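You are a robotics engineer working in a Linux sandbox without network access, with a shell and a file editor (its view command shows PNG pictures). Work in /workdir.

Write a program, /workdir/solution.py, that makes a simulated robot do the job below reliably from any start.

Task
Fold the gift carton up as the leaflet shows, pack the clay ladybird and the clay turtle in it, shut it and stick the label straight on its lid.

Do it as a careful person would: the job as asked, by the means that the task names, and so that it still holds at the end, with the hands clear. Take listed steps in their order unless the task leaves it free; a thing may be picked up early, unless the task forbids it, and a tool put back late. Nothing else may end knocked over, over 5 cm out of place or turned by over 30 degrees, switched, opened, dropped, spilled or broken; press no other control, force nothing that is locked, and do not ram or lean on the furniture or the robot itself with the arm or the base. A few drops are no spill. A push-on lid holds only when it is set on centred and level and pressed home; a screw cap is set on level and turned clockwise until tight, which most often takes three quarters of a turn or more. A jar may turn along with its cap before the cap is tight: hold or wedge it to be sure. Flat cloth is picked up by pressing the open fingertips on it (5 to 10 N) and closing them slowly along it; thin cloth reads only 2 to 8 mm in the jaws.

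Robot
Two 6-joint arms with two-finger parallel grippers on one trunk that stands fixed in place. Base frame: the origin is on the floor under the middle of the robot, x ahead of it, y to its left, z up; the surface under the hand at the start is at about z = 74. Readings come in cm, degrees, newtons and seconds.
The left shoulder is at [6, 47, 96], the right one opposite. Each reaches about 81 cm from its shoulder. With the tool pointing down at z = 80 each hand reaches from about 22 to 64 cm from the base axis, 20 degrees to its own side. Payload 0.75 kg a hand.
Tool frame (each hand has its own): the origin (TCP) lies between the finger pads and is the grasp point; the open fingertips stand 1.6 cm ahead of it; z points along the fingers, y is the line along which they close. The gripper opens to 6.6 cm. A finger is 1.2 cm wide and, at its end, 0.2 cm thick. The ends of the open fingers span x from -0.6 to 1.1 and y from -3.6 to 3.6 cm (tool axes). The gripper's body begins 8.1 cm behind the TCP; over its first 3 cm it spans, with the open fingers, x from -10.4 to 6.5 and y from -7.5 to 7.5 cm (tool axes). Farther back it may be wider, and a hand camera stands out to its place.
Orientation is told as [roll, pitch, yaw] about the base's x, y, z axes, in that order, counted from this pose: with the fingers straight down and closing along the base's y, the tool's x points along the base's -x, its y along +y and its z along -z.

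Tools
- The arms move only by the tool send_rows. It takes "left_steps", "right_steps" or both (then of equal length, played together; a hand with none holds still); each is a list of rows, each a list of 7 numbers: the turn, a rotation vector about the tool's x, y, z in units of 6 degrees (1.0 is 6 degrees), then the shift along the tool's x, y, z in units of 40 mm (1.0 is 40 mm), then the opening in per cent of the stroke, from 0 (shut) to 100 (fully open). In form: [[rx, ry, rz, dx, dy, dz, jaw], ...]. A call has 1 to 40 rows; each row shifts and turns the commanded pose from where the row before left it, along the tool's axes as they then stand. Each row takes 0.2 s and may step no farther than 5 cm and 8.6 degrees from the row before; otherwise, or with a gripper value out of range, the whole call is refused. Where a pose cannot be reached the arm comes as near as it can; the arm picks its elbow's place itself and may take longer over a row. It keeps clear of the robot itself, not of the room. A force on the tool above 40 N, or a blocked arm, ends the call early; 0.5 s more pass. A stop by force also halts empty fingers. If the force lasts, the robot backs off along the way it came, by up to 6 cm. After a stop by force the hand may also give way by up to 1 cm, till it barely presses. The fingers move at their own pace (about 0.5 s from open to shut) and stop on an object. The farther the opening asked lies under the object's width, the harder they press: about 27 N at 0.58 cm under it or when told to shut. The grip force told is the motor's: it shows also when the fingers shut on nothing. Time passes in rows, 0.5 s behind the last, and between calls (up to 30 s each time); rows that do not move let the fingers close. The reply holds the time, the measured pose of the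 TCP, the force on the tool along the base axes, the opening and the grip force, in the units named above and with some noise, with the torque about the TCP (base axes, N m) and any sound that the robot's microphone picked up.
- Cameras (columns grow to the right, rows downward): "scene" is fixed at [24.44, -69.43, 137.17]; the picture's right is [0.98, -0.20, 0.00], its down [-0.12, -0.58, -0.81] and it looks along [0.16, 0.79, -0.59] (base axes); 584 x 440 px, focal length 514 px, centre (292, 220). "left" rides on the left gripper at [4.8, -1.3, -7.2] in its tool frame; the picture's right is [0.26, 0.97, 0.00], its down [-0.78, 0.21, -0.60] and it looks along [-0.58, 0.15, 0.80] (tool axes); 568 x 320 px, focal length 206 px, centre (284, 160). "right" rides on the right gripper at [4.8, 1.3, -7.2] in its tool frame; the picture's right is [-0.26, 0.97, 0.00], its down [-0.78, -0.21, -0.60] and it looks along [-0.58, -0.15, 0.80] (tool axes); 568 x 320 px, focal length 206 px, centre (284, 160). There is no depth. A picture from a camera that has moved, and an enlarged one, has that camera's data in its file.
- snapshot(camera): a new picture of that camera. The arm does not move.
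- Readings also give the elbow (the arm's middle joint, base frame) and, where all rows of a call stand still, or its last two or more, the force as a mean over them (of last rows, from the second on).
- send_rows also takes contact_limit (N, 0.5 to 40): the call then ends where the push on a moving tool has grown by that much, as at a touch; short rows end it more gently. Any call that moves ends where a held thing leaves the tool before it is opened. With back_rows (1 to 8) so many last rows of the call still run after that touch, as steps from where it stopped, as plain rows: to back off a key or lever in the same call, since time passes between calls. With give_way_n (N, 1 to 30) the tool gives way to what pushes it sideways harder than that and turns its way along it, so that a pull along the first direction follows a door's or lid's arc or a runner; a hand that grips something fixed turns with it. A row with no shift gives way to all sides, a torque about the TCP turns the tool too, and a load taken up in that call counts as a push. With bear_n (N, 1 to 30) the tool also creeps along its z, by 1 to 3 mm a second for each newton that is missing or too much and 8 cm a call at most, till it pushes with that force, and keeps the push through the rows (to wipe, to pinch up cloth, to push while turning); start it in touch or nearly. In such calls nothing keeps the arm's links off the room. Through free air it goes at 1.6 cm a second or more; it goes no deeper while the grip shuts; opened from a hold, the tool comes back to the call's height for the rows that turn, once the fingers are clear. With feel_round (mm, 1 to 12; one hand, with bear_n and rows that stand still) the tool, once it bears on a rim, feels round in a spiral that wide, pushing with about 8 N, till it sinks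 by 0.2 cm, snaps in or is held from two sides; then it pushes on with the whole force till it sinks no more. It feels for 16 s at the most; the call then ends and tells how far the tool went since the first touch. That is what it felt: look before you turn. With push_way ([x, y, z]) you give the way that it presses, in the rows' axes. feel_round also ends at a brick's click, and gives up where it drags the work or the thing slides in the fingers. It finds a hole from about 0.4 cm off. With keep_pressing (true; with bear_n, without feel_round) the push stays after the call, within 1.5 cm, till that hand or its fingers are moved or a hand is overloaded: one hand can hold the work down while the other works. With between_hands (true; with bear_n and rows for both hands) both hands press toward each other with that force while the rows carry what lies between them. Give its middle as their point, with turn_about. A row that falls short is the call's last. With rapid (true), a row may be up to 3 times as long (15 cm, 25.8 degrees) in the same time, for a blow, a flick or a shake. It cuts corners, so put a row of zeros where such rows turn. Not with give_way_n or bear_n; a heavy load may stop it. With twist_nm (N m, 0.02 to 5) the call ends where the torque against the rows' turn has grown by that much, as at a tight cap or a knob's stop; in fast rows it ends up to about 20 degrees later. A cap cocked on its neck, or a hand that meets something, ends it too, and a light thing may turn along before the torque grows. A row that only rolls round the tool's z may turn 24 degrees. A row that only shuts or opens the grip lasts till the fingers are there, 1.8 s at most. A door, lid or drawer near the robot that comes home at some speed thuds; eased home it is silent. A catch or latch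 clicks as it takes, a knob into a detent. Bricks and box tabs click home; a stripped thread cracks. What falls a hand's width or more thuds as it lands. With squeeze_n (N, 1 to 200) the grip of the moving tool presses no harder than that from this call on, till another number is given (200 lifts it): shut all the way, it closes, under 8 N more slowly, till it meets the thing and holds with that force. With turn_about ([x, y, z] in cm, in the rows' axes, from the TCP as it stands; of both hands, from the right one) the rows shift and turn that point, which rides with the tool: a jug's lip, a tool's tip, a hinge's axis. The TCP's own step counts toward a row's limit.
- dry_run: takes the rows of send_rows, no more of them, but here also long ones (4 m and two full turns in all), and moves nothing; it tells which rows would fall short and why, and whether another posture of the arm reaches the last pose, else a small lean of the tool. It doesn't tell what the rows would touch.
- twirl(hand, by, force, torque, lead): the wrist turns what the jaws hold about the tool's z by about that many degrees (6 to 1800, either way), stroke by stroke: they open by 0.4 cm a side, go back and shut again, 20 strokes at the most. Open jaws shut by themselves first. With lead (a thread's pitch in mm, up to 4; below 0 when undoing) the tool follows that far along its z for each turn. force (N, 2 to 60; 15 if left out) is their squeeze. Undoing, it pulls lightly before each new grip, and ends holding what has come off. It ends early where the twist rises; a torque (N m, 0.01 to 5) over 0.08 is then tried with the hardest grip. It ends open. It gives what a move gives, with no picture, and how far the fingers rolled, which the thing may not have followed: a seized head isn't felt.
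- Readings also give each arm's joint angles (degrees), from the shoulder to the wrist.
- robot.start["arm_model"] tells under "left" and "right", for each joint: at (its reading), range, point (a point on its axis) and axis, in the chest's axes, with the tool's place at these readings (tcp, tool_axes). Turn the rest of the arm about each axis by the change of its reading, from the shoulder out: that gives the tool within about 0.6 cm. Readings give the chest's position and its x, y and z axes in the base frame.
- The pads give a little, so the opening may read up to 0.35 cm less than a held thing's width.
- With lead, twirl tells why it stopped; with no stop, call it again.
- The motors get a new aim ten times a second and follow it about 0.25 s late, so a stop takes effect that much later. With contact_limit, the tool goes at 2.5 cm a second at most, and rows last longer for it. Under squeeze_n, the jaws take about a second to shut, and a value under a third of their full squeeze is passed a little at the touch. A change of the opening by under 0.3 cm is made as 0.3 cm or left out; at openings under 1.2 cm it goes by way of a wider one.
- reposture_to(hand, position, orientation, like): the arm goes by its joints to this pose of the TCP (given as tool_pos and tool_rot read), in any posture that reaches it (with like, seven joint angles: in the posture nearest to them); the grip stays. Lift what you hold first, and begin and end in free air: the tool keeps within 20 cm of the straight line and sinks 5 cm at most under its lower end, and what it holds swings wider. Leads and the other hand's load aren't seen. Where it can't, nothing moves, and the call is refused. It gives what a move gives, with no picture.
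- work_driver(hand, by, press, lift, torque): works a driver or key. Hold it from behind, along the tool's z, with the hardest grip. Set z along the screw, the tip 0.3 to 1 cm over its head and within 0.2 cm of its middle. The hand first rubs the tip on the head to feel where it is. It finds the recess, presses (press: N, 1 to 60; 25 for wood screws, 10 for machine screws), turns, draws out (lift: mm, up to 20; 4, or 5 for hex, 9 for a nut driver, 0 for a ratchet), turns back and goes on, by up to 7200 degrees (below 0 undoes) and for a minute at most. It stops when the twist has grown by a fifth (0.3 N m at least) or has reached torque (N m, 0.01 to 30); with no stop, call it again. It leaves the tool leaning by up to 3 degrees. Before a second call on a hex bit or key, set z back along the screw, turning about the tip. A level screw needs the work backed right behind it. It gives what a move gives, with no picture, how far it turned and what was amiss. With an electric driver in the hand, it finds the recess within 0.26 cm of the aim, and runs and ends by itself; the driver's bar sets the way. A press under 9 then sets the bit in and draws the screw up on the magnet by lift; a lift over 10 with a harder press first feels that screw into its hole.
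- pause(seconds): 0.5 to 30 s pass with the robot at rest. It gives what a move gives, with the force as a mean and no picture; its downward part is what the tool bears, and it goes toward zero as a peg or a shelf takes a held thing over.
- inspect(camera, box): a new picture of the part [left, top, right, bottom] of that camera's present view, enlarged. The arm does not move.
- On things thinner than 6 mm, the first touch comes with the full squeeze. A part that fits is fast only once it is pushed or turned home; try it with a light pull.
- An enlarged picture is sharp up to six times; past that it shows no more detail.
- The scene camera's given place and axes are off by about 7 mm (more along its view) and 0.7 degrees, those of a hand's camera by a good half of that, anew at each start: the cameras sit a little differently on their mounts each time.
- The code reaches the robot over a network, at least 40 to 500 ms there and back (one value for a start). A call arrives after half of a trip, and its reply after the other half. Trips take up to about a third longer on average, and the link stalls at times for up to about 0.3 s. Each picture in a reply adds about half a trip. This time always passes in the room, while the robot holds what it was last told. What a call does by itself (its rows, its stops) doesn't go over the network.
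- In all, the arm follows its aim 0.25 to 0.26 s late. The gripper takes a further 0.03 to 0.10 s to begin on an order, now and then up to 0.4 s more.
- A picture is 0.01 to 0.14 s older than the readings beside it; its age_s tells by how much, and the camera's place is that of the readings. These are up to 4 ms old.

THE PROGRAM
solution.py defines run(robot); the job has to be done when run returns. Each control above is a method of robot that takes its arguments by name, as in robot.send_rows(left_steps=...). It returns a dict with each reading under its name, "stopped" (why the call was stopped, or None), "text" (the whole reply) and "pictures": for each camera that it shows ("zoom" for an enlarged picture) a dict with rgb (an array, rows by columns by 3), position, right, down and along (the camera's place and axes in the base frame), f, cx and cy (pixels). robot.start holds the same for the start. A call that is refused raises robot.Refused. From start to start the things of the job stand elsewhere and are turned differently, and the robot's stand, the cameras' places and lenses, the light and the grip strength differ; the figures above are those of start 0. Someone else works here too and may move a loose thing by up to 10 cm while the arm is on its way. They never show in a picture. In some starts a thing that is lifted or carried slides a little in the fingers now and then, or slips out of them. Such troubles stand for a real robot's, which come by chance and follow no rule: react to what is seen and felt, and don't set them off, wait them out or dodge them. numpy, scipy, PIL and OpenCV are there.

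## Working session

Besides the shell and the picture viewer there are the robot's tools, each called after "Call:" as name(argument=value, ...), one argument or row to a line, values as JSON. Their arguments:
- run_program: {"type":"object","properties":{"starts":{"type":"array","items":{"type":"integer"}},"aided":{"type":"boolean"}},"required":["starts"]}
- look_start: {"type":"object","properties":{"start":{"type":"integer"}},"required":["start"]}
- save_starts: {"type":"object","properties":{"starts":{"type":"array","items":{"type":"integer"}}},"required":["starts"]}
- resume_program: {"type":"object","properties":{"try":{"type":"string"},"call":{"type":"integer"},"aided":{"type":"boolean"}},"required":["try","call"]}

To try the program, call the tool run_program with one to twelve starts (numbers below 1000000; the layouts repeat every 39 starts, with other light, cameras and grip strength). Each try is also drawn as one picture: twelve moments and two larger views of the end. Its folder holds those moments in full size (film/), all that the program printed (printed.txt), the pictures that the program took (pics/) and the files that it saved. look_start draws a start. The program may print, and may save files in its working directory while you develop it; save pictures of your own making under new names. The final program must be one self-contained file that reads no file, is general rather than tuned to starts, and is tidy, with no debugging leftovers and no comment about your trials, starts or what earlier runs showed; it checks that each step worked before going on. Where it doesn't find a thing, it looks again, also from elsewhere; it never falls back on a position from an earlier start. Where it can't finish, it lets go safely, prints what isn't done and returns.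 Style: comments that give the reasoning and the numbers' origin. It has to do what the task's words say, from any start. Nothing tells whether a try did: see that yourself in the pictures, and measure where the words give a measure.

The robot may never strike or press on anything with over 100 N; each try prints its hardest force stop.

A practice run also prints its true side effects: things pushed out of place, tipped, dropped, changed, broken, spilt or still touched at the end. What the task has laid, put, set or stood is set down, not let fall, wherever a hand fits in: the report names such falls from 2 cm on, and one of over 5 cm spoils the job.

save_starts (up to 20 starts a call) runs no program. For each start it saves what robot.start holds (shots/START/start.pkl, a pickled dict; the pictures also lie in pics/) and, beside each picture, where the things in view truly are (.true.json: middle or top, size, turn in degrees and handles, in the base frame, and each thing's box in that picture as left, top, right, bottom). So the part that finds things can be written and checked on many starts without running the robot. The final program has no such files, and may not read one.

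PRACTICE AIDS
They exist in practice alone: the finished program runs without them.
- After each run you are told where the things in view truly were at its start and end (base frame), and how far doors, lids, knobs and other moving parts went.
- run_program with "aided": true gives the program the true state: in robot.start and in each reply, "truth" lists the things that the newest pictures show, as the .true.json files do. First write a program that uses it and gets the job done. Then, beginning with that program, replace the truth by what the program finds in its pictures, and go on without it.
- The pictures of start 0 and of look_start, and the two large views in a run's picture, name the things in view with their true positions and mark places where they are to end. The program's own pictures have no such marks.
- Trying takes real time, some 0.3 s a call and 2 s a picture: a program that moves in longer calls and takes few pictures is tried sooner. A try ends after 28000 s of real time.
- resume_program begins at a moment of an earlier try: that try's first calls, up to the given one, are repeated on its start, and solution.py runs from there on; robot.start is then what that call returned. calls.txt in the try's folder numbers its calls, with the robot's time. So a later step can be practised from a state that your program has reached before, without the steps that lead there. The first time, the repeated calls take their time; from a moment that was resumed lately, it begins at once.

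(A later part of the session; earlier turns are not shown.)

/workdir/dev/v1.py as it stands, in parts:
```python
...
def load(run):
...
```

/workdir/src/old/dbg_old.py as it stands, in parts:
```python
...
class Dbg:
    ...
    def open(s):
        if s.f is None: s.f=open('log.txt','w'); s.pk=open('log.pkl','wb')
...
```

```bash
cd /workdir/src; cat carton.py bench.py animals.py
```

```text
# ---------------------------------------------------------------------------------------------
# The carton as stiff panels on creases
# ---------------------------------------------------------------------------------------------

class Panel:
    """A panel of the flat blank: the panel that carries it, its crease and its outline."""

    def __init__(self, parent, out, crease, corners):
        self.parent = parent
        self.out = vec(*out, 0)
        self.axis = np.cross(self.out, UP)
        self.pivot = crease * self.out + CARD / 2 * UP
        corners = np.array(corners, float)
        if cv2.contourArea(corners.astype(np.float32), oriented=True) < 0:
            corners = corners[::-1]
        self.corners = np.c_[corners, np.full(len(corners), CARD / 2)]
        self.solid = np.r_[self.corners - CARD / 2 * UP, self.corners + CARD / 2 * UP]


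def make_panels():
    def about_x(half):
        return half + [(x, -y) for x, y in half[::-1] if y]

    def about_y(half):
        return half + [(-x, y) for x, y in half[::-1]]

    ear = [(5.1, 8.0), (5.17, 12.05), (5.6, 12.48), (8.95, 12.48), (10.42, 10.05), (10.55, 8.0)]
    wing = [(10.95, 7.2), (11.2, 8.2), (11.55, 9.0), (12.05, 9.7), (12.85, 10.55), (15.0, 12.22), (17.9, 12.22),
            (19.7, 7.2)]
    panels = {
        "floor": Panel(None, (1, 0), 0, about_x([(-4.9, 8.3), (4.9, 8.3)])),
        "front": Panel("floor", (-1, 0), 4.9,
                       about_x([(-4.9, 8.1), (-10.7, 8.1), (-10.7, 1.08), (-9.96, 0.75), (-9.65, 0)])),
        "back": Panel("floor", (1, 0), 4.9, about_x([(4.9, 8.1), (10.8, 8.1)])),
        "lid": Panel("back", (1, 0), 10.8, about_x([(10.8, 7.3), (20.3, 7.3)])),
        "tuck": Panel("lid", (1, 0), 20.3,
                      about_x([(20.3, 6.8), (23.5, 6.8), (24.2, 6.65), (24.93, 6.15), (25.43, 5.4), (25.6, 4.7)]))}
    for side, s in SIDE.items():
        for name, parent, crease, corners in (
                ("front ear", "front", 8.0, [(-x, y) for x, y in ear]),
                ("back ear", "back", 8.0, ear),
                ("wing", "lid", 7.2, wing),
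                ("outer", "floor", 8.3, about_y([(5.0, 8.3), (5.0, 14.2)])),
                ("rim", side + " outer", 14.2, about_y([(4.58, 14.2), (4.56, 14.87)])),
                ("inner", side + " rim", 14.87, about_y([(4.56, 14.87), (4.25, 20.62), (1.05, 20.62), (0.8, 20.95)]))):
            panels[side + " " + name] = Panel(parent, (0, s), crease, [(x, s * y) for x, y in corners])
    return panels


PANELS = make_panels()


class Carton:
    """Where the carton stands and how far each crease is folded."""

    def __init__(self, frame, angles=None):
        self.frame = frame
        self.angles = {**dict.fromkeys(PANELS, 0.0), **(angles or {})}

    def folded(self, angles):
        return Carton(self.frame, {**self.angles, **angles})

    def place(self, name):
        """(R, t) that take a point of the flat blank to where its panel now holds it, in the carton's frame."""
        panel = PANELS[name]
        if panel.parent is None:
            return np.eye(3), np.zeros(3)
        R, t = self.place(panel.parent)
        fold = rot_vec(panel.axis * self.angles[name])
        return R @ fold, t + R @ (panel.pivot - fold @ panel.pivot)

    def spot(self, name, x, y, off=0.0):
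        """A point of a panel, so far off its middle plane towards the carton's inside."""
        R, t = self.place(name)
        return R @ vec(x, y, CARD / 2 + off) + t

    def moved(self, *place):
        return Carton(Frame(*place), self.angles)

    def solids(self):
        """All panels' corners in the carton's frame."""
        places = {name: self.place(name) for name in PANELS}
        return [PANELS[name].solid @ R.T + t for name, (R, t) in places.items()]


# ---------------------------------------------------------------------------------------------
# What all steps share
# ---------------------------------------------------------------------------------------------

STAND_FACE, STAND_TOP = 18.0, 83.3  # the robot's own stand, which overhangs the board
ONE_CARD = 0.1  # the jaws read 0.2 to 0.3 cm on one card, 0.9 on a double wall and 0 on nothing


def tool(back, camera):
    """The tool's axes, from the direction in which the wrist lies and the side that the camera is on."""
    z = -unit(vec(*back))
    x = unit(vec(*camera) - z * (z @ vec(*camera)))
    return np.stack([x, np.cross(z, x), z], 1)


def finger(frame, point, R, gap, side, push=(0, 0, 0)):
    """The pose that puts one fingertip, the one on the given side, at a point of the frame."""
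    y = R[:, 1] * np.sign(R[:, 1] @ vec(*side))
    return frame.pose(vec(*point) - y * gap / 2, R, gap, push)


def require(condition, trouble):
    if not condition:
        raise Upset(trouble)


class Bench:
    """The hands, and what is known of the things on the board."""

    def __init__(self, robot):
        self.hands = Hands(robot)
        self.carton = None
        self.place = None  # where the carton is to be worked on
        self.animals = {}
        self.done = set()
        self.sight = None, None

    def lookout(self, hand):
        """High beside the carton, clear of the upright lid, with the box in view between the open fingers."""
        s, frame = SIDE[hand], self.carton.frame
        return Pose((np.clip(frame.x, 30, 40), np.clip(frame.y, -8, 16) + 18.4 * s, BOARD + 21.7), aim(-90 * s, 15), STROKE)

    def survey(self, loose=(), free=HANDS):
        """Looks where the carton is and how the loose creases stand, with the hands that are free."""
        hands = self.hands
        if self.sight[0] is not hands.reply:
            hands.swing({hand: self.lookout(hand) for hand in free})
            sight = Sight([hands.look(hand) for hand in free])
            self.sight = hands.reply, sight
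        return self.match(self.sight[1], loose)

    def match(self, sight, loose=()):
        carton = sight.carton(self.carton, loose)
        require(sight.misfit(carton) < 0.2, "the carton does not look as it should")
        self.carton = carton
        return carton

    def glance(self, hand):
        """A last look before a hand takes hold: someone may have moved the carton meanwhile."""
        sight = Sight([self.hands.look(hand)])
        found = sight.placed(self.carton, 4.0)
        moved = np.linalg.norm(found.frame.origin - self.carton.frame.origin) > 1.5
        require(not (moved and sight.misfit(found) < 0.5 * sight.misfit(self.carton) - 0.02), "the carton was moved")

    def fold(self, angles):
        self.carton = self.carton.folded(angles)
        return self.carton

    def view_of(self, hand, point, height):
        """A picture from so high above a point, which shows just over the fingertips."""
        arm = self.hands.arms[hand]
        for lean in range(-10, 41, 5):
            R = aim(arm.heading_to(point), lean)
            ray = R @ vec(-sin(16), 0, cos(16))
            pose = Pose(point + ray * height / ray[2] - R @ (arm.mount[0] - TIP), R, STROKE)
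            if arm.reaches(pose, False) and arm.joints_for(pose, False)[2] > 50:
                break
        self.hands.swing({hand: pose})
        return self.hands.look(hand)

    def press_floor(self, hand, x, y):
        """Holds the carton down with shut fingertips; the hand leans out as far as the arm's reach asks."""
        s, frame = SIDE[hand], self.carton.frame
        for lean in range(25, 55, 3):
            R = rot_y(-8) @ aim(-90 * s, lean, -90 * s)
            if self.hands.arms[hand].joints_for(frame.pose((x, y, 0.4), R), False)[2] > 55:
                break
        self.hands.swing({hand: frame.pose(vec(x, y, 6.4) - 4 * R[:, 2], R)})
        self.hands.move({hand: [frame.pose((x, y, 1.5), R), frame.pose((x, y, 0.4), R),
                                frame.pose((x, y, 0.4), R, 0, -22 * UP)]}, speed=6)

    def take_hold(self, hand, pose_for, least=ONE_CARD):
        """Comes down over upright card and grips it; pose_for(gap, out) gives the poses."""
        self.hands.settle({hand: pose_for(3, 5)})
        self.hands.move({hand: pose_for(3, 0)}, speed=5)
        require(self.hands.jaws(hand, 0) > least, "the jaws missed the card")

    def let_go(self, hand):
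        """Sets down what it alone carries, and leaves in the plane of the open jaws, so that card slides out of them."""
        hands, arm = self.hands, self.hands.arms[hand]
        rest, arm.rest = arm.rest, None
        if rest and hands.pose(hand).gap > ONE_CARD and not hands.arms[OTHER[hand]].rest:
            hands.move({hand: [rest.shifted((arm.goal.p - rest.p) * UP), rest]}, speed=4)
        goal = arm.goal
        eased = goal.opened(STROKE * (hands.pose(hand).gap > ONE_CARD))
        out = eased.shifted(11 * unit(1.5 * (UP - goal.R[:, 1] * goal.R[2, 1]) - goal.R[:, 2]))
        hands.move({hand: [goal.opened(goal.gap), eased, out, out.shifted(vec(0, 4 * SIDE[hand], 4))]}, speed=7)

    def back_off(self):
        for hand in sorted(HANDS, key=lambda hand: self.hands.pose(hand).gap > ONE_CARD):
            if self.hands.goal(hand).p[2] < BOARD + 20.5:
                with suppress(Upset):
                    self.let_go(hand)
        self.sight = None, None

    def attempt(self, step, *arguments):
        """Each step begins with a fresh look and leaves out what is done, so it can simply be tried again."""
        for _ in range(4):
            try:
                return step(self, *arguments)
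            except (Upset, self.hands.robot.Refused) as upset:
                trouble = str(upset)
                self.back_off()
        raise Failed(trouble)


def upright(yaw, lean=18.0):
    """Jaws that close across this direction; at yaw 0 the lean keeps the camera off the upright lid."""
    return rot_z(yaw) @ rot_y(-lean) @ aim(-90, 0, -90)


def drag(bench, z, to, loose=()):
    """Slides the carton under two fingertips on its floor or its lid: they grip card better than the board does."""
    start, angles = bench.carton.frame, bench.carton.angles
    hand = "left" if start.y + to.y > 0 else "right"
    R = upright(0) if angles["back"] > 25 and angles["lid"] < 80 else aim(-50 * SIDE[hand], 25)

    def on(frame, up=0.0, push=0.0):
        return frame.pose(vec(0.8, 0, z) - up * R[:, 2], R, STROKE, -push * UP)

    bench.hands.swing({hand: on(start, 9)})
    bench.hands.move({hand: [on(start), on(start, 0, 8), on(to, 0, 8), on(to), on(to, 9)]}, speed=4)
    bench.carton = Carton(to, angles)
    return bench.survey(loose)


def astray(bench):
    """Too near the stand, or too far from the working place; turned, the carton brings a wrist nearer the stand."""
    x, y, yaw = (bench.carton.frame.numbers - bench.place.numbers)[:3]
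    return not (0.35 * abs(yaw) - 3 < x < 4 and abs(y) < 2.5)


# ---------------------------------------------------------------------------------------------
# The animals
# ---------------------------------------------------------------------------------------------

# Balls (middle from the fingertips, radius) round the ends of the gripper's rail, its camera and the bracket opposite.
HAND_BALLS = [((0, 6, -10.6), 3.0), ((0, -6, -10.6), 3.0), ((4.7, 0, -9.8), 2.5), ((-9, 0, -13), 3.5)]
SEAT = 2.6  # the animals sit side by side, this far from the middle of the floor


def seek_animal(bench, name):
    """Looks from close above, first where the animal was last seen or the scene camera sees it, then all over."""
    def clues():
        yield bench.animals.get(name)
        yield find_animal(bench.hands.look("scene"), name)[0]
        for x, y in ((45, 28), (33, 33), (45, 42), (33, 50), (50, 14), (35, 12)):
            yield find_animal(bench.view_of("left", vec(x, y, BOARD), 34), name)[0]

    for clue in clues():
        for _ in range(2):
            if clue:
                clue, whole = find_animal(bench.view_of("left", clue.origin, 24), name)
                if whole:
                    bench.animals[name] = clue
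                    return clue
    raise Failed(f"the {name} was not found")


def room_for_hand(bench, pose):
    """How near the gripper's body comes to the carton, or to the 3 cm that the robot keeps from its stand."""
    card = np.concatenate([np.linspace(solid, np.roll(solid, 1, 0), 5).reshape(-1, 3) for solid in bench.carton.solids()])
    card = bench.carton.frame.point(card)
    room = []
    for middle, radius in HAND_BALLS:
        p = pose.p + pose.R @ middle
        room += [np.hypot(max(p[0] - STAND_FACE, 0), max(p[2] - STAND_TOP, 0)) - radius - 3,
                 np.linalg.norm(card - p, axis=1).min() - radius]
    return min(room)


def animal_grip(bench, name):
    """The (yaw, lean) nearest to square across the animal at which the arm reaches and the hand has room."""
    animal, arm = bench.animals[name], bench.hands.arms["left"]
    other = next(place for key, place in bench.animals.items() if key != name)

    def cost(choice):
        turn, lean = choice
        pose = Pose(animal.point((0, 0, 0.4)), upright(animal.yaw + turn, lean))
        if not (arm.reaches(pose, False) and arm.reaches(pose.shifted(7 * UP), False)):
            return 1e6
        beside = min(np.linalg.norm(pose.p + s * 3.5 * pose.R[:, 1] - other.origin) for s in (1, -1)) - 3.2
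        return abs((turn + 90) % 180 - 90) + 1.5 * abs(lean - 18) + 0.05 * abs((animal.yaw + turn + 180) % 360 - 180) \
            - 40 * min(room_for_hand(bench, pose), 0) - 40 * min(beside, 0)

    turn, lean = min(((half + skew, lean) for half in (0, 180) for skew in range(-45, 46, 15)
                      for lean in (18, 8, 28, 0, 36)), key=cost)
    return animal.yaw + turn, lean


def pick_up(bench, name):
    """Takes an animal with 5 N, for clay; returns its width in the jaws."""
    hands = bench.hands
    animal = seek_animal(bench, name)
    R = upright(*animal_grip(bench, name))
    hands.swing({"left": Pose(animal.point((0, 0, 7.4)), R, STROKE)})
    closer, _ = find_animal(hands.look("left"), name)
    bench.animals[name] = closer or animal
    require(closer and np.linalg.norm(closer.origin - animal.origin) < 1.2, f"the {name} was moved")
    grip = Pose(closer.point((0, 0, 0.4)), R, STROKE)
    hands.settle({"left": grip.shifted(3 * UP)})
    hands.move({"left": grip}, speed=5)
    width = hands.jaws("left", 0, squeeze=5)
    require(width > 2.5, f"the jaws missed the {name}")
    hands.arms["left"].rest = grip.opened(0)
    hands.move({"left": grip.opened(0).shifted(3 * UP)})
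    return width


def set_down(bench, name, pose, width):
    hands = bench.hands
    hands.move({"left": pose}, speed=4)
    require(hands.pose("left").gap > 2, f"the {name} slipped out")
    hands.arms["left"].rest = None
    hands.jaws("left", min(width + 0.9, STROKE))
    hands.move({"left": hands.goal("left").shifted(5 * UP)})


def in_the_way(bench, point):
    """Under the left flap at the working place, or where the left hand's body sweeps low beside it."""
    x, y, _ = bench.place.local(point)
    return -12 < x < 8.5 and y < 31 or -14 < x < 13 and y < 25


def clear_the_way(bench, name):
    if not in_the_way(bench, bench.animals[name].origin):
        return
    other = next(place for key, place in bench.animals.items() if key != name)
    width = pick_up(bench, name)
    arm = bench.hands.arms["left"]
    spots = [Pose(bench.place.point((x, y, 0.5)), rot_z(turn) @ arm.goal.R)
             for turn in (0, 30, -30, 60, -60) for x, y in ((15, 28), (13, 35), (20, 22), (5, 36))]
    there = max(spots, key=lambda spot: min(np.linalg.norm(spot.p - other.origin), 9) + 9 * arm.reaches(spot))
    bench.hands.swing({"left": there.shifted(3 * UP)}, speed=12)
    set_down(bench, name, there, width)
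    bench.animals[name] = Frame(*there.p[:2], 0)
    bench.hands.move({"left": there.shifted(10 * UP).opened(STROKE)})


def pack(bench, name):
    hands = bench.hands
    frame = bench.survey(["lid"]).frame
    y = SEAT if bench.done & set(ANIMALS) else -SEAT
    width = pick_up(bench, name)
    # Low as far as the box, so that a slip is no fall to speak of, then just over its 6.2 cm wall.
    R = upright(0)
    aside = 25 - frame.local(hands.goal("left").p)[1]
    if aside > 0:  # the hand's body would hit the lid as it turns
        hands.move({"left": hands.goal("left").shifted(aside * frame.R[:, 1])})
    hands.swing({"left": frame.pose((3, 25, 3.5), R)}, speed=12)
    hands.move({"left": [frame.pose((-1, 14, 7.6), R), frame.pose((-1, y, 7.6), R), frame.pose((0.2, y, 4.5), R)]}, speed=10)
    set_down(bench, name, frame.pose((0.3, y, 0.7), R), width)
    hands.move({"left": frame.pose((-1.5, y, 10), R, STROKE)}, hold=2)
    animal, _ = find_animal(hands.look("left"), name)
    hands.move({"left": frame.pose((-2, 18, 11), R, STROKE)}, speed=14)
    require(animal and np.linalg.norm(frame.local(animal.origin) - (0.3, y, 0)) < 2, f"the {name} is not in its place")
    bench.animals[name] = animal
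    bench.done.add(name)
```

```bash
cd /workdir/src; cat lid.py; cat dbg.py; cat build.sh d.sh; cat ../dev/ev.sh ../dev/seg.sh
```

```text
# ---------------------------------------------------------------------------------------------
# Step 6: the lid's tuck flap and wings
# ---------------------------------------------------------------------------------------------

def anchor_grip(carton, hand, gap=0.0, out=0.0, push=0.0):
    """On a double wall, leaning far towards the robot to leave the lid to the other hand."""
    back = vec(-sin(44), 0, cos(44))
    return carton.frame.pose(vec(0.6, 7.97 * SIDE[hand], 4.1) + out * back, tool(back, (-1, 0, 0)), gap, -push * UP)


def anchor(bench, hand):
    grip = partial(anchor_grip, bench.survey(["lid"]), hand)
    bench.hands.swing({hand: grip(STROKE, 6).shifted(vec(0, 7 * SIDE[hand], 2))})
    bench.glance(hand)
    bench.take_hold(hand, grip, 0.5)
    bench.hands.move({hand: grip(push=12)})


def weigh_anchor(bench, hand):
    grip = partial(anchor_grip, bench.carton, hand)
    bench.hands.move({hand: [grip(), grip(2.5), grip(2.5, 5), grip(2.5, 6).shifted(vec(0, 9 * SIDE[hand], 2))]})


def bend_tuck(bench):
    """Only half way: the flap's spring against the front wall is all that will keep the lid shut."""
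    hands, carton = bench.hands, bench.carton

    def held(angle, gap=0.0, out=0.0):
        bent = carton.folded({"tuck": angle})
        up = bent.place("tuck")[0][:, 0]
        back = cos(10) * vec(0, 1, 0) + sin(10) * up
        return carton.frame.pose(bent.spot("tuck", 24.3, 4.8) + out * back, tool(back, up), gap)

    hands.swing({"left": held(0, 6, 9)})
    hands.move({"left": held(0, 6)})
    require(hands.jaws("left", 0) > ONE_CARD, "the jaws missed the tuck flap")
    hands.move({"left": [held(angle) for angle in (20, 40, 60, 80, 95, 106)]}, speed=5)
    hands.move({"left": [held(90), held(70), held(52), held(52, 3), held(52, 3, 10)]}, speed=6)
    bench.fold({"tuck": 52})


def bend_wing(bench, hand):
    """The lid's hinge is no stiffer than the wing's crease: so first in a grip, then swept and pinched like an ear."""
    hands, carton = bench.hands, bench.carton
    s, wing = SIDE[hand], hand + " wing"

    def held(angle, gap=0.0, out=0.0):
        # Flat while the hand passes the forearm's line, steeper where it comes over the other hand.
        R = aim(-s * (90 - angle), np.interp(angle, (55, 92), (68, 52)))
        return carton.frame.pose(carton.folded({wing: angle}).spot(wing, 16.2, s * 10.4) - out * R[:, 2], R, gap)

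    def at(angle, gap=0.0, off=-0.2, out=0.0):
        point = carton.folded({wing: angle}).spot(wing, 15.8, s * 10.5, off) + vec(0, s * out, 0)
        return finger(carton.frame, point, aim(-90 * s, 60), gap, (-1, 0, 0))

    def pinch(gap, y):
        return finger(carton.frame, carton.spot("lid", 15.8, s * y, -0.15), aim(-90 * s, 60), gap, (1, 0, 0))

    hands.swing({hand: held(0, 5, 6)}, cocked=[hand])
    if carton.angles[wing] < 25:
        hands.move({hand: held(0, 5)})
        require(hands.jaws(hand, 0) > ONE_CARD, f"the jaws missed the {wing}")
        hands.move({hand: [held(angle) for angle in (20, 40, 60, 75, 92)]}, speed=5)
        hands.move({hand: [held(70), held(48), held(48, 2.5), held(48, 2.5, 4.5)]})
        bench.fold({wing: 48})
    hands.move({hand: [at(20, out=4), at(20), at(55, 0.5, 0), at(75, 3), at(90, 5.5), at(110, 5.5), at(130, 5)]}, speed=5)
    hands.move({hand: [pinch(2.8, 4.6), pinch(0.9, 4.2)]}, speed=3)
    if crease_flat(bench, hand):
        bench.fold({wing: 100})
    hands.move({hand: [at(130, 5), at(100, 5.5, -0.4), at(95, 5.5, -0.4, 8)]}, speed=6)


def bend_flaps(bench, hand):
    other, wing = OTHER[hand], hand + " wing"
    anchor(bench, other)
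    if hand == "left" and bench.carton.angles["tuck"] < 25:
        bend_tuck(bench)
    for _ in range(2):
        if bench.carton.angles[wing] < 90:
            bend_wing(bench, hand)
    if hand == "right":
        # The last chance to move the box by a wall, to where the lid is shut and the label goes on.
        there = Carton(label_place(bench), bench.carton.angles)
        bench.hands.move({"right": bench.hands.goal("right").shifted(vec(0, -4, 6))})
        bench.hands.move({"left": [anchor_grip(bench.carton, "left"), anchor_grip(there, "left")]}, speed=4)
        bench.carton = there
    weigh_anchor(bench, other)
    angles = bench.survey(["lid", "tuck"]).angles
    require(angles["tuck"] >= 25 and angles[wing] >= 90, "a flap of the lid is not bent")


# ---------------------------------------------------------------------------------------------
# Step 7: shutting the lid
# ---------------------------------------------------------------------------------------------

def shut_lid(bench):
    """The open jaws straddle the fold between lid and tuck flap and take it down. Its two sides' pushes add up to
    one straight down, so the box needs no holding. From 106 degrees on, the flap gets in behind the front wall."""
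    hands, carton = bench.hands, bench.survey(["lid", "tuck"])
    frame = carton.frame

    def on_tuck(lid, tuck, off=0.0, gap=4.0):
        point = carton.folded({"lid": lid, "tuck": tuck}).spot("tuck", 23.5, 0, -0.15 - off)
        return finger(frame, point, rot_y(25) @ aim(-90, 35), gap, (-1, 0, 0))

    def straddle(lid, tuck, down_tuck, down_lid):
        bent = carton.folded({"lid": lid, "tuck": tuck})
        front, rear = bent.spot("tuck", 20.3 + down_tuck, 0, -0.15), bent.spot("lid", 20.3 - down_lid, 0, -0.15)
        span = rear - front
        R = rot_y(-atan2(span[2], span[0])) @ aim(-90, np.interp(lid, (0, 60), (35, 18)))
        return frame.pose((front + rear) / 2, R, np.linalg.norm(span))

    def on_lid(lid, push=0.0, off=0.0):
        point = carton.folded({"lid": lid, "tuck": 180 - lid}).spot("lid", 15.5, 0, -0.2 - off)
        return finger(frame, point, rot_y(np.interp(lid, (72, 90), (-12, 0))) @ aim(-90, 15), STROKE, (1, 0, 0), -push * UP)

    hands.swing({"left": on_tuck(0, 52, 4).shifted(vec(0, 12, 0))})
    hands.settle({"left": on_tuck(0, 52, 4)})
    bench.glance("right")
    hands.move({"left": [on_tuck(0, 52), on_tuck(5, 70), on_tuck(15, 82, gap=5.2), straddle(25, 94, 3.2, 4.8)]}, speed=3)
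    boost = np.zeros(3)  # what the soft arm gives under the creases' push
    for lid, tuck, *grip in ((34, 97, 3.2, 5.2), (43, 103, 3.2, 5.5), (48, 114, 3.2, 5.7), (52, 118, 3.2, 5.8),
                             (62, 118, 3.1, 5.8), (71, 114, 2.9, 5.5), (77, 106, 2.2, 5.5)):
        boost = np.clip(0.3 * boost - 0.7 * hands.lag("left"), -1, 1)
        hands.move({"left": straddle(lid, tuck, *grip).shifted(boost)}, speed=3, hold=1)
        if lid < 50:
            frame = Sight([hands.look("right")]).placed(Carton(frame, carton.angles).folded({"lid": lid, "tuck": tuck}), 0.3).frame
    hands.move({"left": on_lid(78, 4)}, speed=4)
    hands.move({"left": [on_lid(90, 4), on_lid(90, 16)]}, speed=3, hold=3)
    hands.move({"left": [on_lid(90), on_lid(90, off=8)]}, speed=4)
    bench.fold({"lid": 91, "tuck": 89})
    require(bench.survey(["lid"]).angles["lid"] > 84, "the lid did not stay shut")
    bench.fold({"lid": 91.5})


# ---------------------------------------------------------------------------------------------
# Step 8: the label
# ---------------------------------------------------------------------------------------------

FEEDER_TOP = 7.5
LID_TOP = 6.0
LABEL_ON_LID = vec(0, -2.0, LID_TOP)  # as the leaflet's view from above has it: upright, 2 cm right of the middle
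PINCH_BEHIND = 2.4  # the label is pinched this far behind its middle, where it overhangs the feeder


def label_place(bench):
    """Far enough out, and turned to the right arm, for the hand that brings the label to clear the stand."""
    return Frame(39, np.clip(bench.place.y, 5, 12.5), 10)


def label_tool(pitch):
    """Jaws above and below a label that slopes down so much; the hand comes from 55 degrees to the right."""
    return rot_y(pitch) @ tool((-cos(55), -sin(55), 0), (-sin(55), cos(55), 0))


def seek_label(bench):
    """The label's place on its feeder, from close above."""
    top = Frame(42, -25, 0, lift=FEEDER_TOP)

    def found_in(camera):
        found = find_label(camera, top, (22, 32))
        return None if found is None else Frame(*top.point((*found[:2], 0))[:2], found[2], lift=FEEDER_TOP)

    for x, y in ((43, -27), (43, -40), (43, -15), (52, -30), (33, -30)):
        clue = found_in(bench.view_of("right", vec(x, y, BOARD + FEEDER_TOP), 28))
        label = clue and found_in(bench.view_of("right", clue.origin, 19))
        if label:
            return label
    raise Failed("the label was not found on its feeder")


def peel_label(bench):
    hands, label = bench.hands, seek_label(bench)

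    def pinch(pitch, x=-PINCH_BEHIND, z=0.0, gap=0.0):
        return label.pose((x, 0, z), label_tool(pitch), gap)

    hands.swing({"right": pinch(30, -6, 6, 3)}, cocked=["right"])
    hands.settle({"right": pinch(24, -5, 0.3, 3)})
    hands.move({"right": [pinch(20, z=0.2, gap=3), pinch(20, gap=1)]}, speed=3)
    hands.jaws("right", 0)
    # Up in an arc round the far end, which peels the glue instead of shearing it.
    arm = LABEL[0, 0] + PINCH_BEHIND
    hands.move({"right": [pinch(max(angle, 20), LABEL[0, 0] - arm * cos(angle), arm * sin(angle)) for angle in (10, 25, 40)]
                + [pinch(35, -1, 7)]}, speed=2.5)


def stick_label(bench):
    hands = bench.hands
    frame = bench.survey().frame
    if np.any(abs(frame.numbers - label_place(bench).numbers)[:3] > (2.5, 4, 9)):
        frame = drag(bench, LID_TOP, label_place(bench)).frame

    def view():
        return frame.pose((3, 0, 19), aim(-100, 15), STROKE)

    def dab(x, y=0.0, up=0.0, push=0.0):
        return frame.pose(LABEL_ON_LID + (x, y, up), aim(-100, 30), 0, -push * UP)

    peel_label(bench)
    hands.swing({"left": view()})
    bench.glance("left")
    slip = np.zeros(3)  # the label's (x, y, yaw) in the jaws, from where it was pinched

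    def bring(pitch, x, up, gap=0.0, out=0.0):
        pinched = rot_z(-slip[2]) @ vec(-PINCH_BEHIND - slip[0], -slip[1], 0) + vec(PINCH_BEHIND - out, 0, 0)
        R = rot_y(pitch) @ rot_z(-slip[2]) @ label_tool(0)
        return finger(frame, LABEL_ON_LID + (x, 0, up) + rot_y(pitch) @ pinched, R, gap, -UP)

    hands.settle({"right": [bring(30, -1.7, 7).shifted(vec(0, -10, 0)), bring(28, -1.7, 4.3)]})
    # The free label droops by 5 degrees.
    plane = Frame(frame.x, frame.y, frame.yaw, 28 + 5)
    plane.origin = hands.pose("right").p + plane.R @ vec(PINCH_BEHIND, 0, 0)
    seen = find_label(hands.look("left"), plane, (8, 8))
    require(seen is not None, "the label is not in the jaws")
    slip[:] = np.where(abs(seen) > (0.3, 0.3, 1.5), seen, 0)
    # Far end first; the left fingertip holds that while the lower finger slides off the glue.
    hands.move({"right": [bring(28, -1.7, 4.3), bring(26, -1.7, 2.5), bring(26, -2.1, 1.2)]}, speed=2)
    hands.move({"left": [dab(2.7, up=2.5), dab(2.7, up=0.2), dab(2.7, push=5)]}, speed=5)
    hands.move({"right": [bring(26, -2.1, 1.2, 1.2), bring(26, -2.1, 1.2, 1.2, 2.5)]}, speed=2)
    hands.move({"right": bring(30, -2.1, 4, 3, 3).shifted(vec(0, -5, 0))})
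    for x, y in ((2.5, 0), (0, 0), (-2.5, 0), (-2.9, 1.6), (-2.9, -1.6), (0, -1.6), (0, 1.6), (2.9, 1.6), (2.9, -1.6)):
        hands.move({"left": [hands.goal("left").shifted(1.2 * UP), dab(x, y, 1.2), dab(x, y, 0.1), dab(x, y, push=9)]}, speed=4, hold=3)
    hands.move({"left": [hands.goal("left").shifted(2 * UP), view()]}, hold=2)
    bench.done.add("label")


def check_label(bench):
    bench.back_off()
    carton = bench.survey(["lid"])
    frame = carton.frame
    bench.hands.swing({"left": frame.pose((1, 0, 19), aim(-100, 15), STROKE)})
    lid = Frame(frame.x, frame.y, frame.yaw, -2.5)
    lid.origin = frame.point(LABEL_ON_LID)
    seen = find_label(bench.hands.look("left"), lid, (10, 10))
    if carton.angles["lid"] < 84 or seen is None or np.any(abs(seen) > (1, 2, 5)):
        raise Failed("the label is not straight on a shut lid")


# ---------------------------------------------------------------------------------------------
# The job
# ---------------------------------------------------------------------------------------------

def take_stock(bench):
    frame = calibrate(bench.hands)
    bench.carton = Carton(frame)
    # 35.5 cm out, the hands fit between carton and stand; within these y both arms reach across it.
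    bench.place = Frame(35.5, np.clip(frame.y + 1.5, 0, 13.5), 0)
    bench.survey()
    for name in ANIMALS:
        seek_animal(bench, name)


STEPS = [
    ("find the things", take_stock),
    ("move the ladybird out of the way", clear_the_way, "ladybird"),
    ("move the turtle out of the way", clear_the_way, "turtle"),
    ("fold up the front and back wall", fold_walls),
    ("fold in the left ears", fold_ears, "left"),
    ("fold in the right ears", fold_ears, "right"),
    ("fold the side walls", fold_sides),
    ("pack the ladybird", pack, "ladybird"),
    ("pack the turtle", pack, "turtle"),
    ("bend the tuck flap and the left wing", bend_flaps, "left"),
    ("bend the right wing", bend_flaps, "right"),
    ("shut the lid", shut_lid),
    ("stick the label on", stick_label),
    ("see that the label is straight", check_label)]


def run(robot):
    bench = Bench(robot)
    for index, (_, step, *arguments) in enumerate(STEPS):
        try:
            bench.attempt(step, *arguments)
        except Failed as failure:
            bench.back_off()
            print(f"Stopped: {failure}. Not done: {', '.join(text for text, *_ in STEPS[index:])}.")
            return
    print("Done.")

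import pickle, os, time, copy, sys
NAMES={'front':'front wall','back':'back wall','lid':'lid','tuck':'tuck flap'}
for _s in HANDS: NAMES.update({_s+' front ear':_s+' front ear',_s+' back ear':_s+' back ear',_s+' wing':_s+' lid wing',_s+' outer':_s+' outer wall',_s+' rim':_s+' wall top',_s+' inner':_s+' inner wall'})
def _ab(k): return ''.join(w[0] for w in k.split()) if ' ' in k else k
def _f(v,k=1): return ' '.join('%.*f'%(k,x) for x in v)
def plain(o):
    if type(o).__name__ in('Arm','Pose','Frame','Carton','Camera','Hands','Bench'):
        return {'__c':type(o).__name__,**{k:plain(v) for k,v in o.__dict__.items() if k not in('robot','reply','sight')}}
    if isinstance(o,dict): return {k:plain(v) for k,v in o.items()}
    if isinstance(o,(list,tuple)): return type(o)(plain(v) for v in o)
    if isinstance(o,np.ndarray) and o.ndim==3 and o.size>1e4: return cv2.imencode('.png',np.clip(o+.5,0,255).astype(np.uint8))[1].tobytes()
    return o
def rich(o):
    if isinstance(o,dict) and '__c' in o:
        c=globals()[o['__c']]; x=c.__new__(c); x.__dict__.update({k:rich(v) for k,v in o.items() if k!='__c'}); return x
    if isinstance(o,dict): return {k:rich(v) for k,v in o.items()}
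    if isinstance(o,(list,tuple)): return type(o)(rich(v) for v in o)
    if isinstance(o,bytes): return cv2.imdecode(np.frombuffer(o,np.uint8),1).astype(np.float32)
    return o
def true_place(now):
    c=now.get('gift carton')
    ys=[atan2(v['axis'][1],v['axis'][0]) for k,v in now.items() if k in('front wall','back wall','left outer wall','right outer wall') and 'axis' in v]
    if c: return vec(*c['centre'],(c['yaw']+135)%90-45 if 'yaw' in c else np.mean([(y+45)%90-45 for y in ys]),c.get('tilt',0))
class Dbg:
    def __init__(s): s.n=0; s.truth={}; s.now={}; s.f=None; s.last={}; s.resume=None; s.stop=None; s.bench=None
    def log(s,*a):
        if s.f is None: s.f=open('log.txt','w')
        print(s.n,*[_f(np.ravel(x),2) if isinstance(x,(np.ndarray,float,np.floating)) else x for x in a],file=s.f,flush=True)
    def where(s):
        f=sys._getframe(1); out=[]
        while f and len(out)<1:
            n=f.f_code.co_name
            if n[0] not in'_<' and n not in('play','move','swing','turn_joints','jaws','settle','call','look','where','state','require','take_hold'): out.append('%s+%d'%(n,f.f_lineno-f.f_code.co_firstlineno))
            f=f.f_back
        return '<'.join(out)
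    def note(s,kind,r):
        s.now={t['name'].replace('gift carton ',''):t for t in r.get('truth',[])}; s.truth.update(s.now)
        if kind not in('snapshot','inspect','start'):
            e=[l for l in r['text'].split('\n') if not l.startswith(('left_','right_','clock','chest','left joints','right joints','stops so far'))]
            if e: s.log('!!',' / '.join(e)[:230])
        if kind!='start':
            for c in r.get('pictures',{}).values(): cv2.imwrite('my/%03d.jpg'%s.n,c['rgb'][:,:,::-1])
    def state(s,H,hs):
        F=s.bench.carton.frame if s.bench and s.bench.carton else Frame(0,0,0)
        A={_ab(k):t['now'] for k,t in sorted(s.now.items()) if 'now' in t}
        ch={k:v for k,v in A.items() if abs(v-s.last.get(k,0))>1.5}; s.last.update(ch)
        t=' '.join('%s=%.0f'%kv for kv in ch.items()); c=true_place(s.now)
        if c is not None and np.any(abs(c-s.last.get('C',0))>(.15,.15,.15,1,1)): s.last['C']=c; t+=' C[%s]'%_f(c)
        s.log(s.where(),*['%s[%s|%s|g%.2f]'%(h[0],_f(F.local(H.pose(h).p)),_f(H.lag(h)),H.reply[h+'_finger_gap']) for h in hs],t)
    def save(s,kind,**d): pickle.dump(plain(dict(d,truth=s.now,alltruth=s.truth,n=s.n,where=s.where())),open('my/%s_%03d.pkl'%(kind,s.n),'wb'))
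DBG=Dbg()
def hook():
    os.makedirs('my',exist_ok=True)
    def wrap(c,name):
        def deco(f):
            o=getattr(c,name) if not isinstance(c,dict) else c[name]
            def _w(*a,**k): return f(o,*a,**k)
            c.__setitem__(name,_w) if isinstance(c,dict) else setattr(c,name,_w)
        return deco
    G=globals()
    @wrap(Hands,'call')
    def _(o,H,control,**kw):
        DBG.n+=1
        try: r=o(H,control,**kw)
        except H.robot.Refused as e: DBG.log('!! REFUSED',control,str(e)[:200]); raise
        DBG.note(control,r); return r
    @wrap(Hands,'play')
    def _(o,H,ways,*a,**k):
        try: o(H,ways,*a,**k)
        finally: DBG.state(H,list(ways))
    @wrap(Hands,'jaws')
    def _(o,H,h,*a,**k):
        r=o(H,h,*a,**k); DBG.state(H,[h]); return r
    def _up(s,*a): Exception.__init__(s,*a); DBG.log('##',type(s).__name__,DBG.where(),str(a[0])[:200])
    Upset.__init__=Failed.__init__=_up
    @wrap(Sight,'carton')
    def _(o,S,guess,loose=(),*a,**k):
        t=time.process_time(); K=o(S,guess,loose,*a,**k); c=true_place(DBG.now)
        DBG.log('>> fit %.1fs'%(time.process_time()-t),_f(K.frame.numbers[:3]),'moved',_f((K.frame.numbers-guess.frame.numbers)[:3]),'' if c is None else 'err '+_f(K.frame.numbers[:3]-c[[0,1,3]],2),'mis %.3f'%S.misfit(K),
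                *['%s %.0f/%.0f'%(_ab(n),K.angles[n],DBG.truth.get(NAMES[n],{}).get('now',-99)) for n in loose])
        DBG.save('fit',cameras=S.cameras,guess=guess,loose=list(loose),found=K); return K
    @wrap(G,'find_animal')
    def _(o,c,name,*a):
        r=o(c,name,*a); t=DBG.truth.get('clay '+name)
        DBG.log('>>',name,r[0] and _f(r[0].numbers[:3]),r[1],t and 'true '+_f([*t['centre'],t.get('yaw',0)])); DBG.save('animal',camera=c,name=name); return r
    @wrap(G,'find_label')
    def _(o,c,plane,reach):
        r=o(c,plane,reach); t=DBG.truth.get('label'); DBG.log('>> label',r,t and 'true '+_f([*plane.local(vec(*t['centre'])),t.get('yaw',0)+90-plane.yaw],2)); DBG.save('label',camera=c,plane=plane,reach=reach); return r
    @wrap(Bench,'attempt')
    def _(o,B,step,*a):
        DBG.bench=B; name=' '.join((step.__name__,)+a); DBG.log('== STEP',name,'t=%.0f'%B.hands.reply['clock'],time.strftime('%T')); DBG.save('state',bench=B,step=name)
        if name==DBG.stop: raise Failed('debug stop')
        return o(B,step,*a)
    if DBG.resume:
        d=rich(pickle.load(open('/workdir/runs/%s/my/state_%03d.pkl'%DBG.resume,'rb'))); DBG.n=d['n']; DBG.truth=d['alltruth']
        STEPS[:]=STEPS[[' '.join((s[1].__name__,)+s[2:]) for s in STEPS].index(d['step']):]
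        def _init(B,robot):
            B.__dict__.update(d['bench'].__dict__); B.hands.robot=robot; B.hands.reply=robot.start; B.sight=None,None
        Bench.__init__=_init
_run=run
def run(robot):
    hook(); DBG.note('start',robot.start); _run(robot); DBG.log('== END t=%.0f'%DBG.bench.hands.reply['clock'],time.strftime('%T'))
#!/bin/bash
# build.sh [python line]  e.g. build.sh "DBG.resume=('053_start3',120); DBG.stop='fold_sides'"
cd /workdir/src; (cat core.py see.py $(cat parts.txt) dbg.py; echo "$1") > ../solution.py; python3 -m py_compile ../solution.py
python3 dry.py "$@" 2>&1 | grep -v "^[a-z_]*:[0-9]* \([lr].[a-z0-9]*/stand -\?0[^;]*;* *\)*$"
#!/bin/bash
# ev.sh run : troubles of all starts of a run
cd /workdir; date +%T; for R in runs/${1}*; do echo "$R $(grep '== ' $R/log.txt | tail -2 | tr '\n' ' ')"; grep -E "##|!!" $R/log.txt | grep -v "heard: click$" | cut -c1-${W:-150} | head -${2:-12}; done
#!/bin/bash
# seg.sh run_start from to : log lines between call numbers
awk -v a=$2 -v b=$3 '$1>=a && $1<=b' /workdir/runs/$1/log.txt | sed 's/-0\.0\([] |]\)/0\1/g; s/\([[ |]\)0\.0\([] |]\)/\10\2/g; s/\([[ |-]\)0\.\([0-9]\)/\1.\2/g' | grep -vE "^[0-9]+ survey\+[0-9]+ [^=C]*$" | cut -c1-${W:-200}
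```

```bash
cd /workdir/src; cat dry.py; ./d.sh 4 3
```

```text
# offline run of the whole job with perfect arms: reach + clearance. usage: dry.py starts...
import sys; sys.path.insert(0,'/workdir/src')
import env,geo,traceback
from geo import *
LAY=pickle.load(open('/workdir/dev/lay.pkl','rb')); ST={}; QS={}; OUT={}
def hull(V): return ConvexHull(V).equations
PARTS={}
def hparts(h,gap):
    k=(h,round(gap*2))
    if k not in PARTS: PARTS[k]={n:(cloud(V-TIP,.8),hull(V-TIP)) for n,V in parts(h,k[1]/2).items()}
    return PARTS[k]
FORE=cloud(box((-2.5,2.5),(-3,3),(0,30)),1.5),hull(box((-2.5,2.5),(-3,3),(0,30)))
def dist(e,P): return (P@e[:,:3].T+e[:,3]).max(1).min()
def chk(qs,gaps,free):
    B=ST['B']; out={}; W={}
    for h in HANDS:
        a=B.hands.arms[h]; q=qs[h]; p=a.pose_at(q,gaps[h]); W[h]={n:(c@p.R.T+p.p,e,p.R,p.p) for n,(c,e) in hparts(h,gaps[h]).items()}
        up=rot_z(q[0])@rot_y(q[1]); fo=up@rot_y(q[2]); el=a.shoulder+up@UPPER_ARM; W[h]['fore']=(FORE[0]@fo.T+el,FORE[1],fo,el)
    R=dict(ST['room'])
    for n,F in B.animals.items():
        if n not in B.done and n!=ST.get('held'): V=F.point(box((-2.7,2.7),(-2,2),(0,1.8))); R[n]=(cloud(V,1.5),hull(V))
    K=B.carton
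    if K is not ST.get('K'): ST['K']=K; ST['pc']=np.concatenate([K.frame.point(PC[n][::2]@K.place(n)[0].T+K.place(n)[1]) for n in PANELS])
    for h in ST['moving']:
        for n,(c,e,Rm,p) in W[h].items():
            if n[:2] not in('f+','f-') or free: out[h[0]+'.'+n+'/board']=c[:,2].min()-BOARD
            for m,(mc,me) in R.items():
                d=dist(me,c)
                if d<8: out[h[0]+'.'+n+'/'+m]=min(d,dist(e,(mc-p)@Rm))-(2.3 if m=='stand' else 0)
            if free: out[h[0]+'.'+n+'/carton']=dist(e,(ST['pc']-p)@Rm)
    for n,(c,e,Rm,p) in W['left'].items():
        for m,(c2,e2,R2,p2) in W['right'].items():
            if np.linalg.norm(c.mean(0)-c2.mean(0))<26: out['l.%s/r.%s'%(n,m)]=min(dist(e,(c2-p)@Rm),dist(e2,(c-p2)@R2))-.5
    return out
def play(H,ways,hold=0,**o):
    st=traceback.extract_stack(); free=st[-2].name=='turn_joints'
    w=next(f for f in st[::-1] if f.filename not in('core.py',__file__) and f.name not in('take_hold',)); tag='%s:%d'%(w.name,w.lineno)
    if w.name in('survey','view_of','back_off'): w=next(f for f in st[::-1] if f.filename not in('core.py','bench.py',__file__)); tag+='<%s:%d'%(w.name,w.lineno)
    n=max(map(len,ways.values())); ST['moving']=list(ways); ST['t']+=.2*(n+hold)+.8; last=None
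    def rec(k,v): d=OUT.setdefault(tag,{}).setdefault(k,{}); d[ST['s']]=min(v,d.get(ST['s'],99))
    for i in range(n):
        for h,way in ways.items():
            a=H.arms[h]; q,g,push=way[min(i,len(way)-1)]
            if abs(q-a.joints).max()>40: rec(h[0]+' JUMP',-abs(q-a.joints).max())
            a.joints,a.gap,a.push=q,g,push
            if not free: QS.setdefault((w.name,h[0]),[]).append(q)
            for k,m in (('q1',70-q[1]),('q2lo',q[2]-25),('q2hi',174-q[2]),('q3',165-abs(q[3])),('q4lo',q[4]+102),('q4hi',123-q[4]),('q4=0',abs(q[4])-8),('q5',182-abs(q[5]))):
                if m<0: rec(h[0]+' '+k,m)
        qs={h:H.arms[h].joints for h in HANDS}; Q=np.r_[qs['left'],qs['right']]
        if i==n-1 or last is None or abs(Q-last).max()>5:
            last=Q
            for k,v in chk(qs,{h:H.arms[h].gap for h in HANDS},free).items():
                if v<.7: rec(k,v)
def reposture(H,h,q): pass
def jaws(H,h,g,**k): H.arms[h].gap=g; ST['t']+=1.5; return 3.7 if k.get('squeeze')==5 else .9
Hands.play=play; Hands.reposture=reposture; Hands.jaws=jaws; Arm.learn=lambda *a:None; Hands.pose=Hands.goal
Sight.placed=lambda S,k,*a:k; env.get_under_ear=lambda B:B.hands.move({"right":env.at_ear_edge(B.carton,0)})
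for m in ('look','call'): setattr(Hands,m,lambda *a,**k:None)
Sight.__init__=lambda *a:None; Bench.match=lambda B,*a,**k:B.carton; Bench.glance=lambda *a:None
_sv=Bench.survey
def survey(B,*a,**k): B.sight=None,None; return _sv(B,*a,**k)
Bench.survey=survey
env.require=lambda *a:None
def find_animal(c,name):
    t=LAY[ST['s']]['clay '+name]
    return ST['B'].animals.get(name) or Frame(*t['centre'][:2],t.get('yaw',0)),True
env.find_animal=find_animal
_pu=env.pick_up
def pick_up(B,name): ST['held']=name; return _pu(B,name)
env.pick_up=pick_up
env.find_label=lambda c,plane,reach:(np.r_[plane.local(vec(ST['C'][0]+10.5,ST['C'][1]-32,82.1))[:2],0] if reach[0]>20 else np.zeros(3))
env.calibrate=lambda H:Frame(*ST['C'],0)
_pr=env.press_rim
def press_rim(B,h): _pr(B,h); B.hands.clicks+=1
env.press_rim=press_rim
class Robot:
    class Refused(Exception): pass
for s in map(int,sys.argv[1:]):
    r=Robot(); r.start=pickle.load(open('/workdir/shots/%d/start.pkl'%s,'rb')); B=Bench(r); C=LAY[s]['gift carton']['centre'][:2]
    rm=room(C); rm['leaflet']=box((C[0]+31,C[0]+40),(C[1]-16,C[1]+16),(74,95))
    ST.update(B=B,s=s,C=C,t=0,room={m:(cloud(V,1.5),hull(V)) for m,V in rm.items()})
    QS.clear()
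    for _,step,*a in env.STEPS: ST['held']=None; step(B,*a)
    for k,Q in QS.items():
        if re.search(os.environ.get('Q','^$'),k[0]): print(s,*k,' '.join('%d..%d'%v for v in zip(np.min(Q,0)[1:],np.max(Q,0)[1:])))
for tag,d in OUT.items():
  if re.search(os.environ.get('T','.'),tag):
    print(tag,'; '.join('%s %.1f@%d'%(k,min(v.values()),min(v,key=v.get))+('x%d'%len(v) if len(v)>1 else '') for k,v in d.items())[:300])
print('t',ST['t'])
overfold_walls:117 r q1 -2.7@4
both_to:130 r.d405/feeder -0.0@4
let_go:109 r.d405/feeder -1.2@4; l q5 -0.3@4; l.rail/r.rail 0.4@3x2
fold_ear:179 l.rail/stand 0.6@3x2; r.rail/stand 0.6@4x2; r.rail/feeder -0.6@4; r.wrist/feeder 0.6@4
fold_ear:180 l.rail/stand 0.5@4x2; r.rail/stand 0.4@3x2; r.rail/feeder -0.7@4; r.wrist/feeder 0.2@4
press_floor:91 l q5 -0.3@4
roll_side:275 l.rail/r.rail 0.4@3x2
pinch_right_side:333 l.rail/r.rail 0.5@3x2
pinch_right_side:334 l.rail/r.rail 0.5@3x2
pinch_right_side:337 l.rail/r.rail 0.5@4x2
pinch_right_side:339 l.rail/r.rail 0.5@4x2
roll_side:272 l q5 -8.3@4
roll_side:273 l q5 -11.1@4; l JUMP -356.9@4
latch_side:300 l.rail/r.rail 0.6@4x2
press_rim:289 l.rail/r.rail 0.3@4x2
press_rim:290 l.rail/r.rail 0.3@3x2
peel_label:182 r.f+/feeder 0.5@3x2; r.f+/label 0.2@3x2; r.f-/label -0.0@4x2
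peel_label:186 r.f+/feeder 0.6@4x2; r.f+/label 0.1@4x2; r.f-/feeder 0.7@4x2; r.f-/label -0.5@4x2
t 758.7000000000006
```

```bash
cd /workdir/src; Q='roll_side|latch_side|press_rim|press_floor' T=xxx ./d.sh 4 3 9 27; python3 -c "
import pickle
L=pickle.load(open('../dev/lay.pkl','rb'))
for s in range(39): print(s,[round(x,1) for x in L[s]['gift carton']['centre'][:2]],end='; ')
"
```

```text
4 press_floor r 47..60 56..64 21..23 28..32 -138..-136
4 press_floor l 15..29 115..117 -48..-29 16..27 162..182
4 roll_side r 21..60 47..106 -12..1 26..65 -128..-110
4 roll_side l -2..23 121..142 -41..18 19..28 -163..193
4 latch_side l 10..24 121..122 13..18 24..37 117..122
4 press_rim l 9..13 121..123 11..13 31..37 98..118
4 latch_side r 50..59 49..52 -12..-11 63..70 -110..-110
4 press_rim r 50..51 51..53 -11..-10 65..70 -105..-85
3 press_floor r 33..44 83..87 12..15 26..35 -137..-133
3 press_floor l 28..40 91..94 -20..-15 23..32 138..143
3 roll_side r 8..39 89..127 -14..15 18..43 -154..-110
3 roll_side l 5..35 97..131 -21..15 17..39 111..164
3 latch_side l 24..35 98..99 13..15 38..48 111..113
3 press_rim l 24..27 98..100 12..13 43..47 89..108
3 latch_side r 28..39 90..91 -14..-13 42..51 -112..-110
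3 press_rim r 28..31 91..92 -12..-11 46..51 -107..-87
9 press_floor r 42..53 66..70 8..9 35..42 -128..-126
9 press_floor l 21..34 104..106 -32..-21 18..28 149..160
9 roll_side r 14..47 72..118 -13..7 22..52 -139..-110
9 roll_side l 0..29 109..138 -32..17 17..32 113..184
9 latch_side l 17..29 110..111 13..17 31..42 113..116
9 press_rim l 16..20 111..112 11..13 37..42 92..112
9 latch_side r 37..47 74..75 -13..-12 51..59 -110..-110
9 press_rim r 37..39 75..76 -12..-11 54..59 -105..-86
27 press_floor r 47..60 56..65 21..23 28..32 -138..-136
27 press_floor l 15..29 115..117 -48..-29 16..27 162..182
27 roll_side r 21..60 47..106 -12..1 26..65 -128..-110
27 roll_side l -2..23 121..142 -41..18 19..28 -163..193
27 latch_side l 10..24 121..122 13..18 24..37 117..122
27 press_rim l 9..13 121..123 11..13 31..37 98..118
27 latch_side r 50..59 50..52 -12..-11 63..70 -110..-110
27 press_rim r 50..51 51..53 -11..-10 65..70 -105..-85
t 797.3000000000006
0 [28.6, 1.7]; 1 [33.3, 9.7]; 2 [33.2, -2.0]; 3 [33.5, 0.1]; 4 [33.6, 15.4]; 5 [29.0, 3.0]; 6 [33.3, 1.5]; 7 [34.0, -2.0]; 8 [33.7, 5.8]; 9 [28.0, 5.9]; 10 [28.4, 1.7]; 11 [33.4, -6.1]; 12 [28.4, 8.7]; 13 [33.8, 13.2]; 14 [34.0, 3.0]; 15 [28.8, -5.2]; 16 [33.7, 10.8]; 17 [34.0, 13.0]; 18 [38.9, -0.4]; 19 [28.0, -4.2]; 20 [34.0, 13.0]; 21 [33.7, 8.6]; 22 [29.0, 13.0]; 23 [28.7, -2.8]; 24 [29.0, 6.3]; 25 [28.4, -5.6]; 26 [33.6, 4.6]; 27 [29.0, 13.0]; 28 [33.4, 4.4]; 29 [34.0, -2.0]; 30 [29.0, -2.0]; 31 [29.0, 13.0]; 32 [38.8, -0.9]; 33 [33.6, 0.0]; 34 [38.8, 1.1]; 35 [28.6, -5.1]; 36 [34.0, -2.0]; 37 [34.0, -2.0]; 38 [29.0, 8.0]; 
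```

```bash
cd /workdir/src; Q='.' T=xxx ./d.sh 4 3 11 0 | awk '{split($NF,a,"\\.\\."); if(($3=="l" && a[1]<-125)||($3=="r"&&a[2]>125)) print}'
```

```text
4 let_go r 3..60 45..138 -116..29 -55..83 -149..130
4 roll_side l -2..23 121..142 -41..18 19..28 -163..193
4 anchor l 1..22 132..146 79..91 36..39 -141..-131
4 bend_flaps l 22..26 122..132 76..91 36..41 -141..-134
4 weigh_anchor l 3..26 122..141 68..76 41..46 -134..-128
4 peel_label r 19..38 130..141 -48..-28 -71..-48 110..144
4 stick_label r 19..49 93..131 -44..-12 -48..-34 119..140
3 let_go r -5..44 83..149 -115..15 -62..69 -140..138
3 peel_label r 16..37 136..148 -77..-63 -77..-61 109..147
3 stick_label r 16..42 109..139 -73..-17 -61..-44 119..145
11 let_go r -5..42 87..149 -116..17 -63..68 -143..138
11 peel_label r 17..37 133..145 -89..-78 -77..-66 111..149
11 stick_label r 16..42 109..140 -86..-17 -66..-44 119..147
0 let_go r -5..46 79..149 -115..14 -60..70 -138..138
0 peel_label r 11..37 146..158 -71..-58 -82..-62 100..140
0 stick_label r 12..42 109..148 -67..-17 -62..-44 119..139
```

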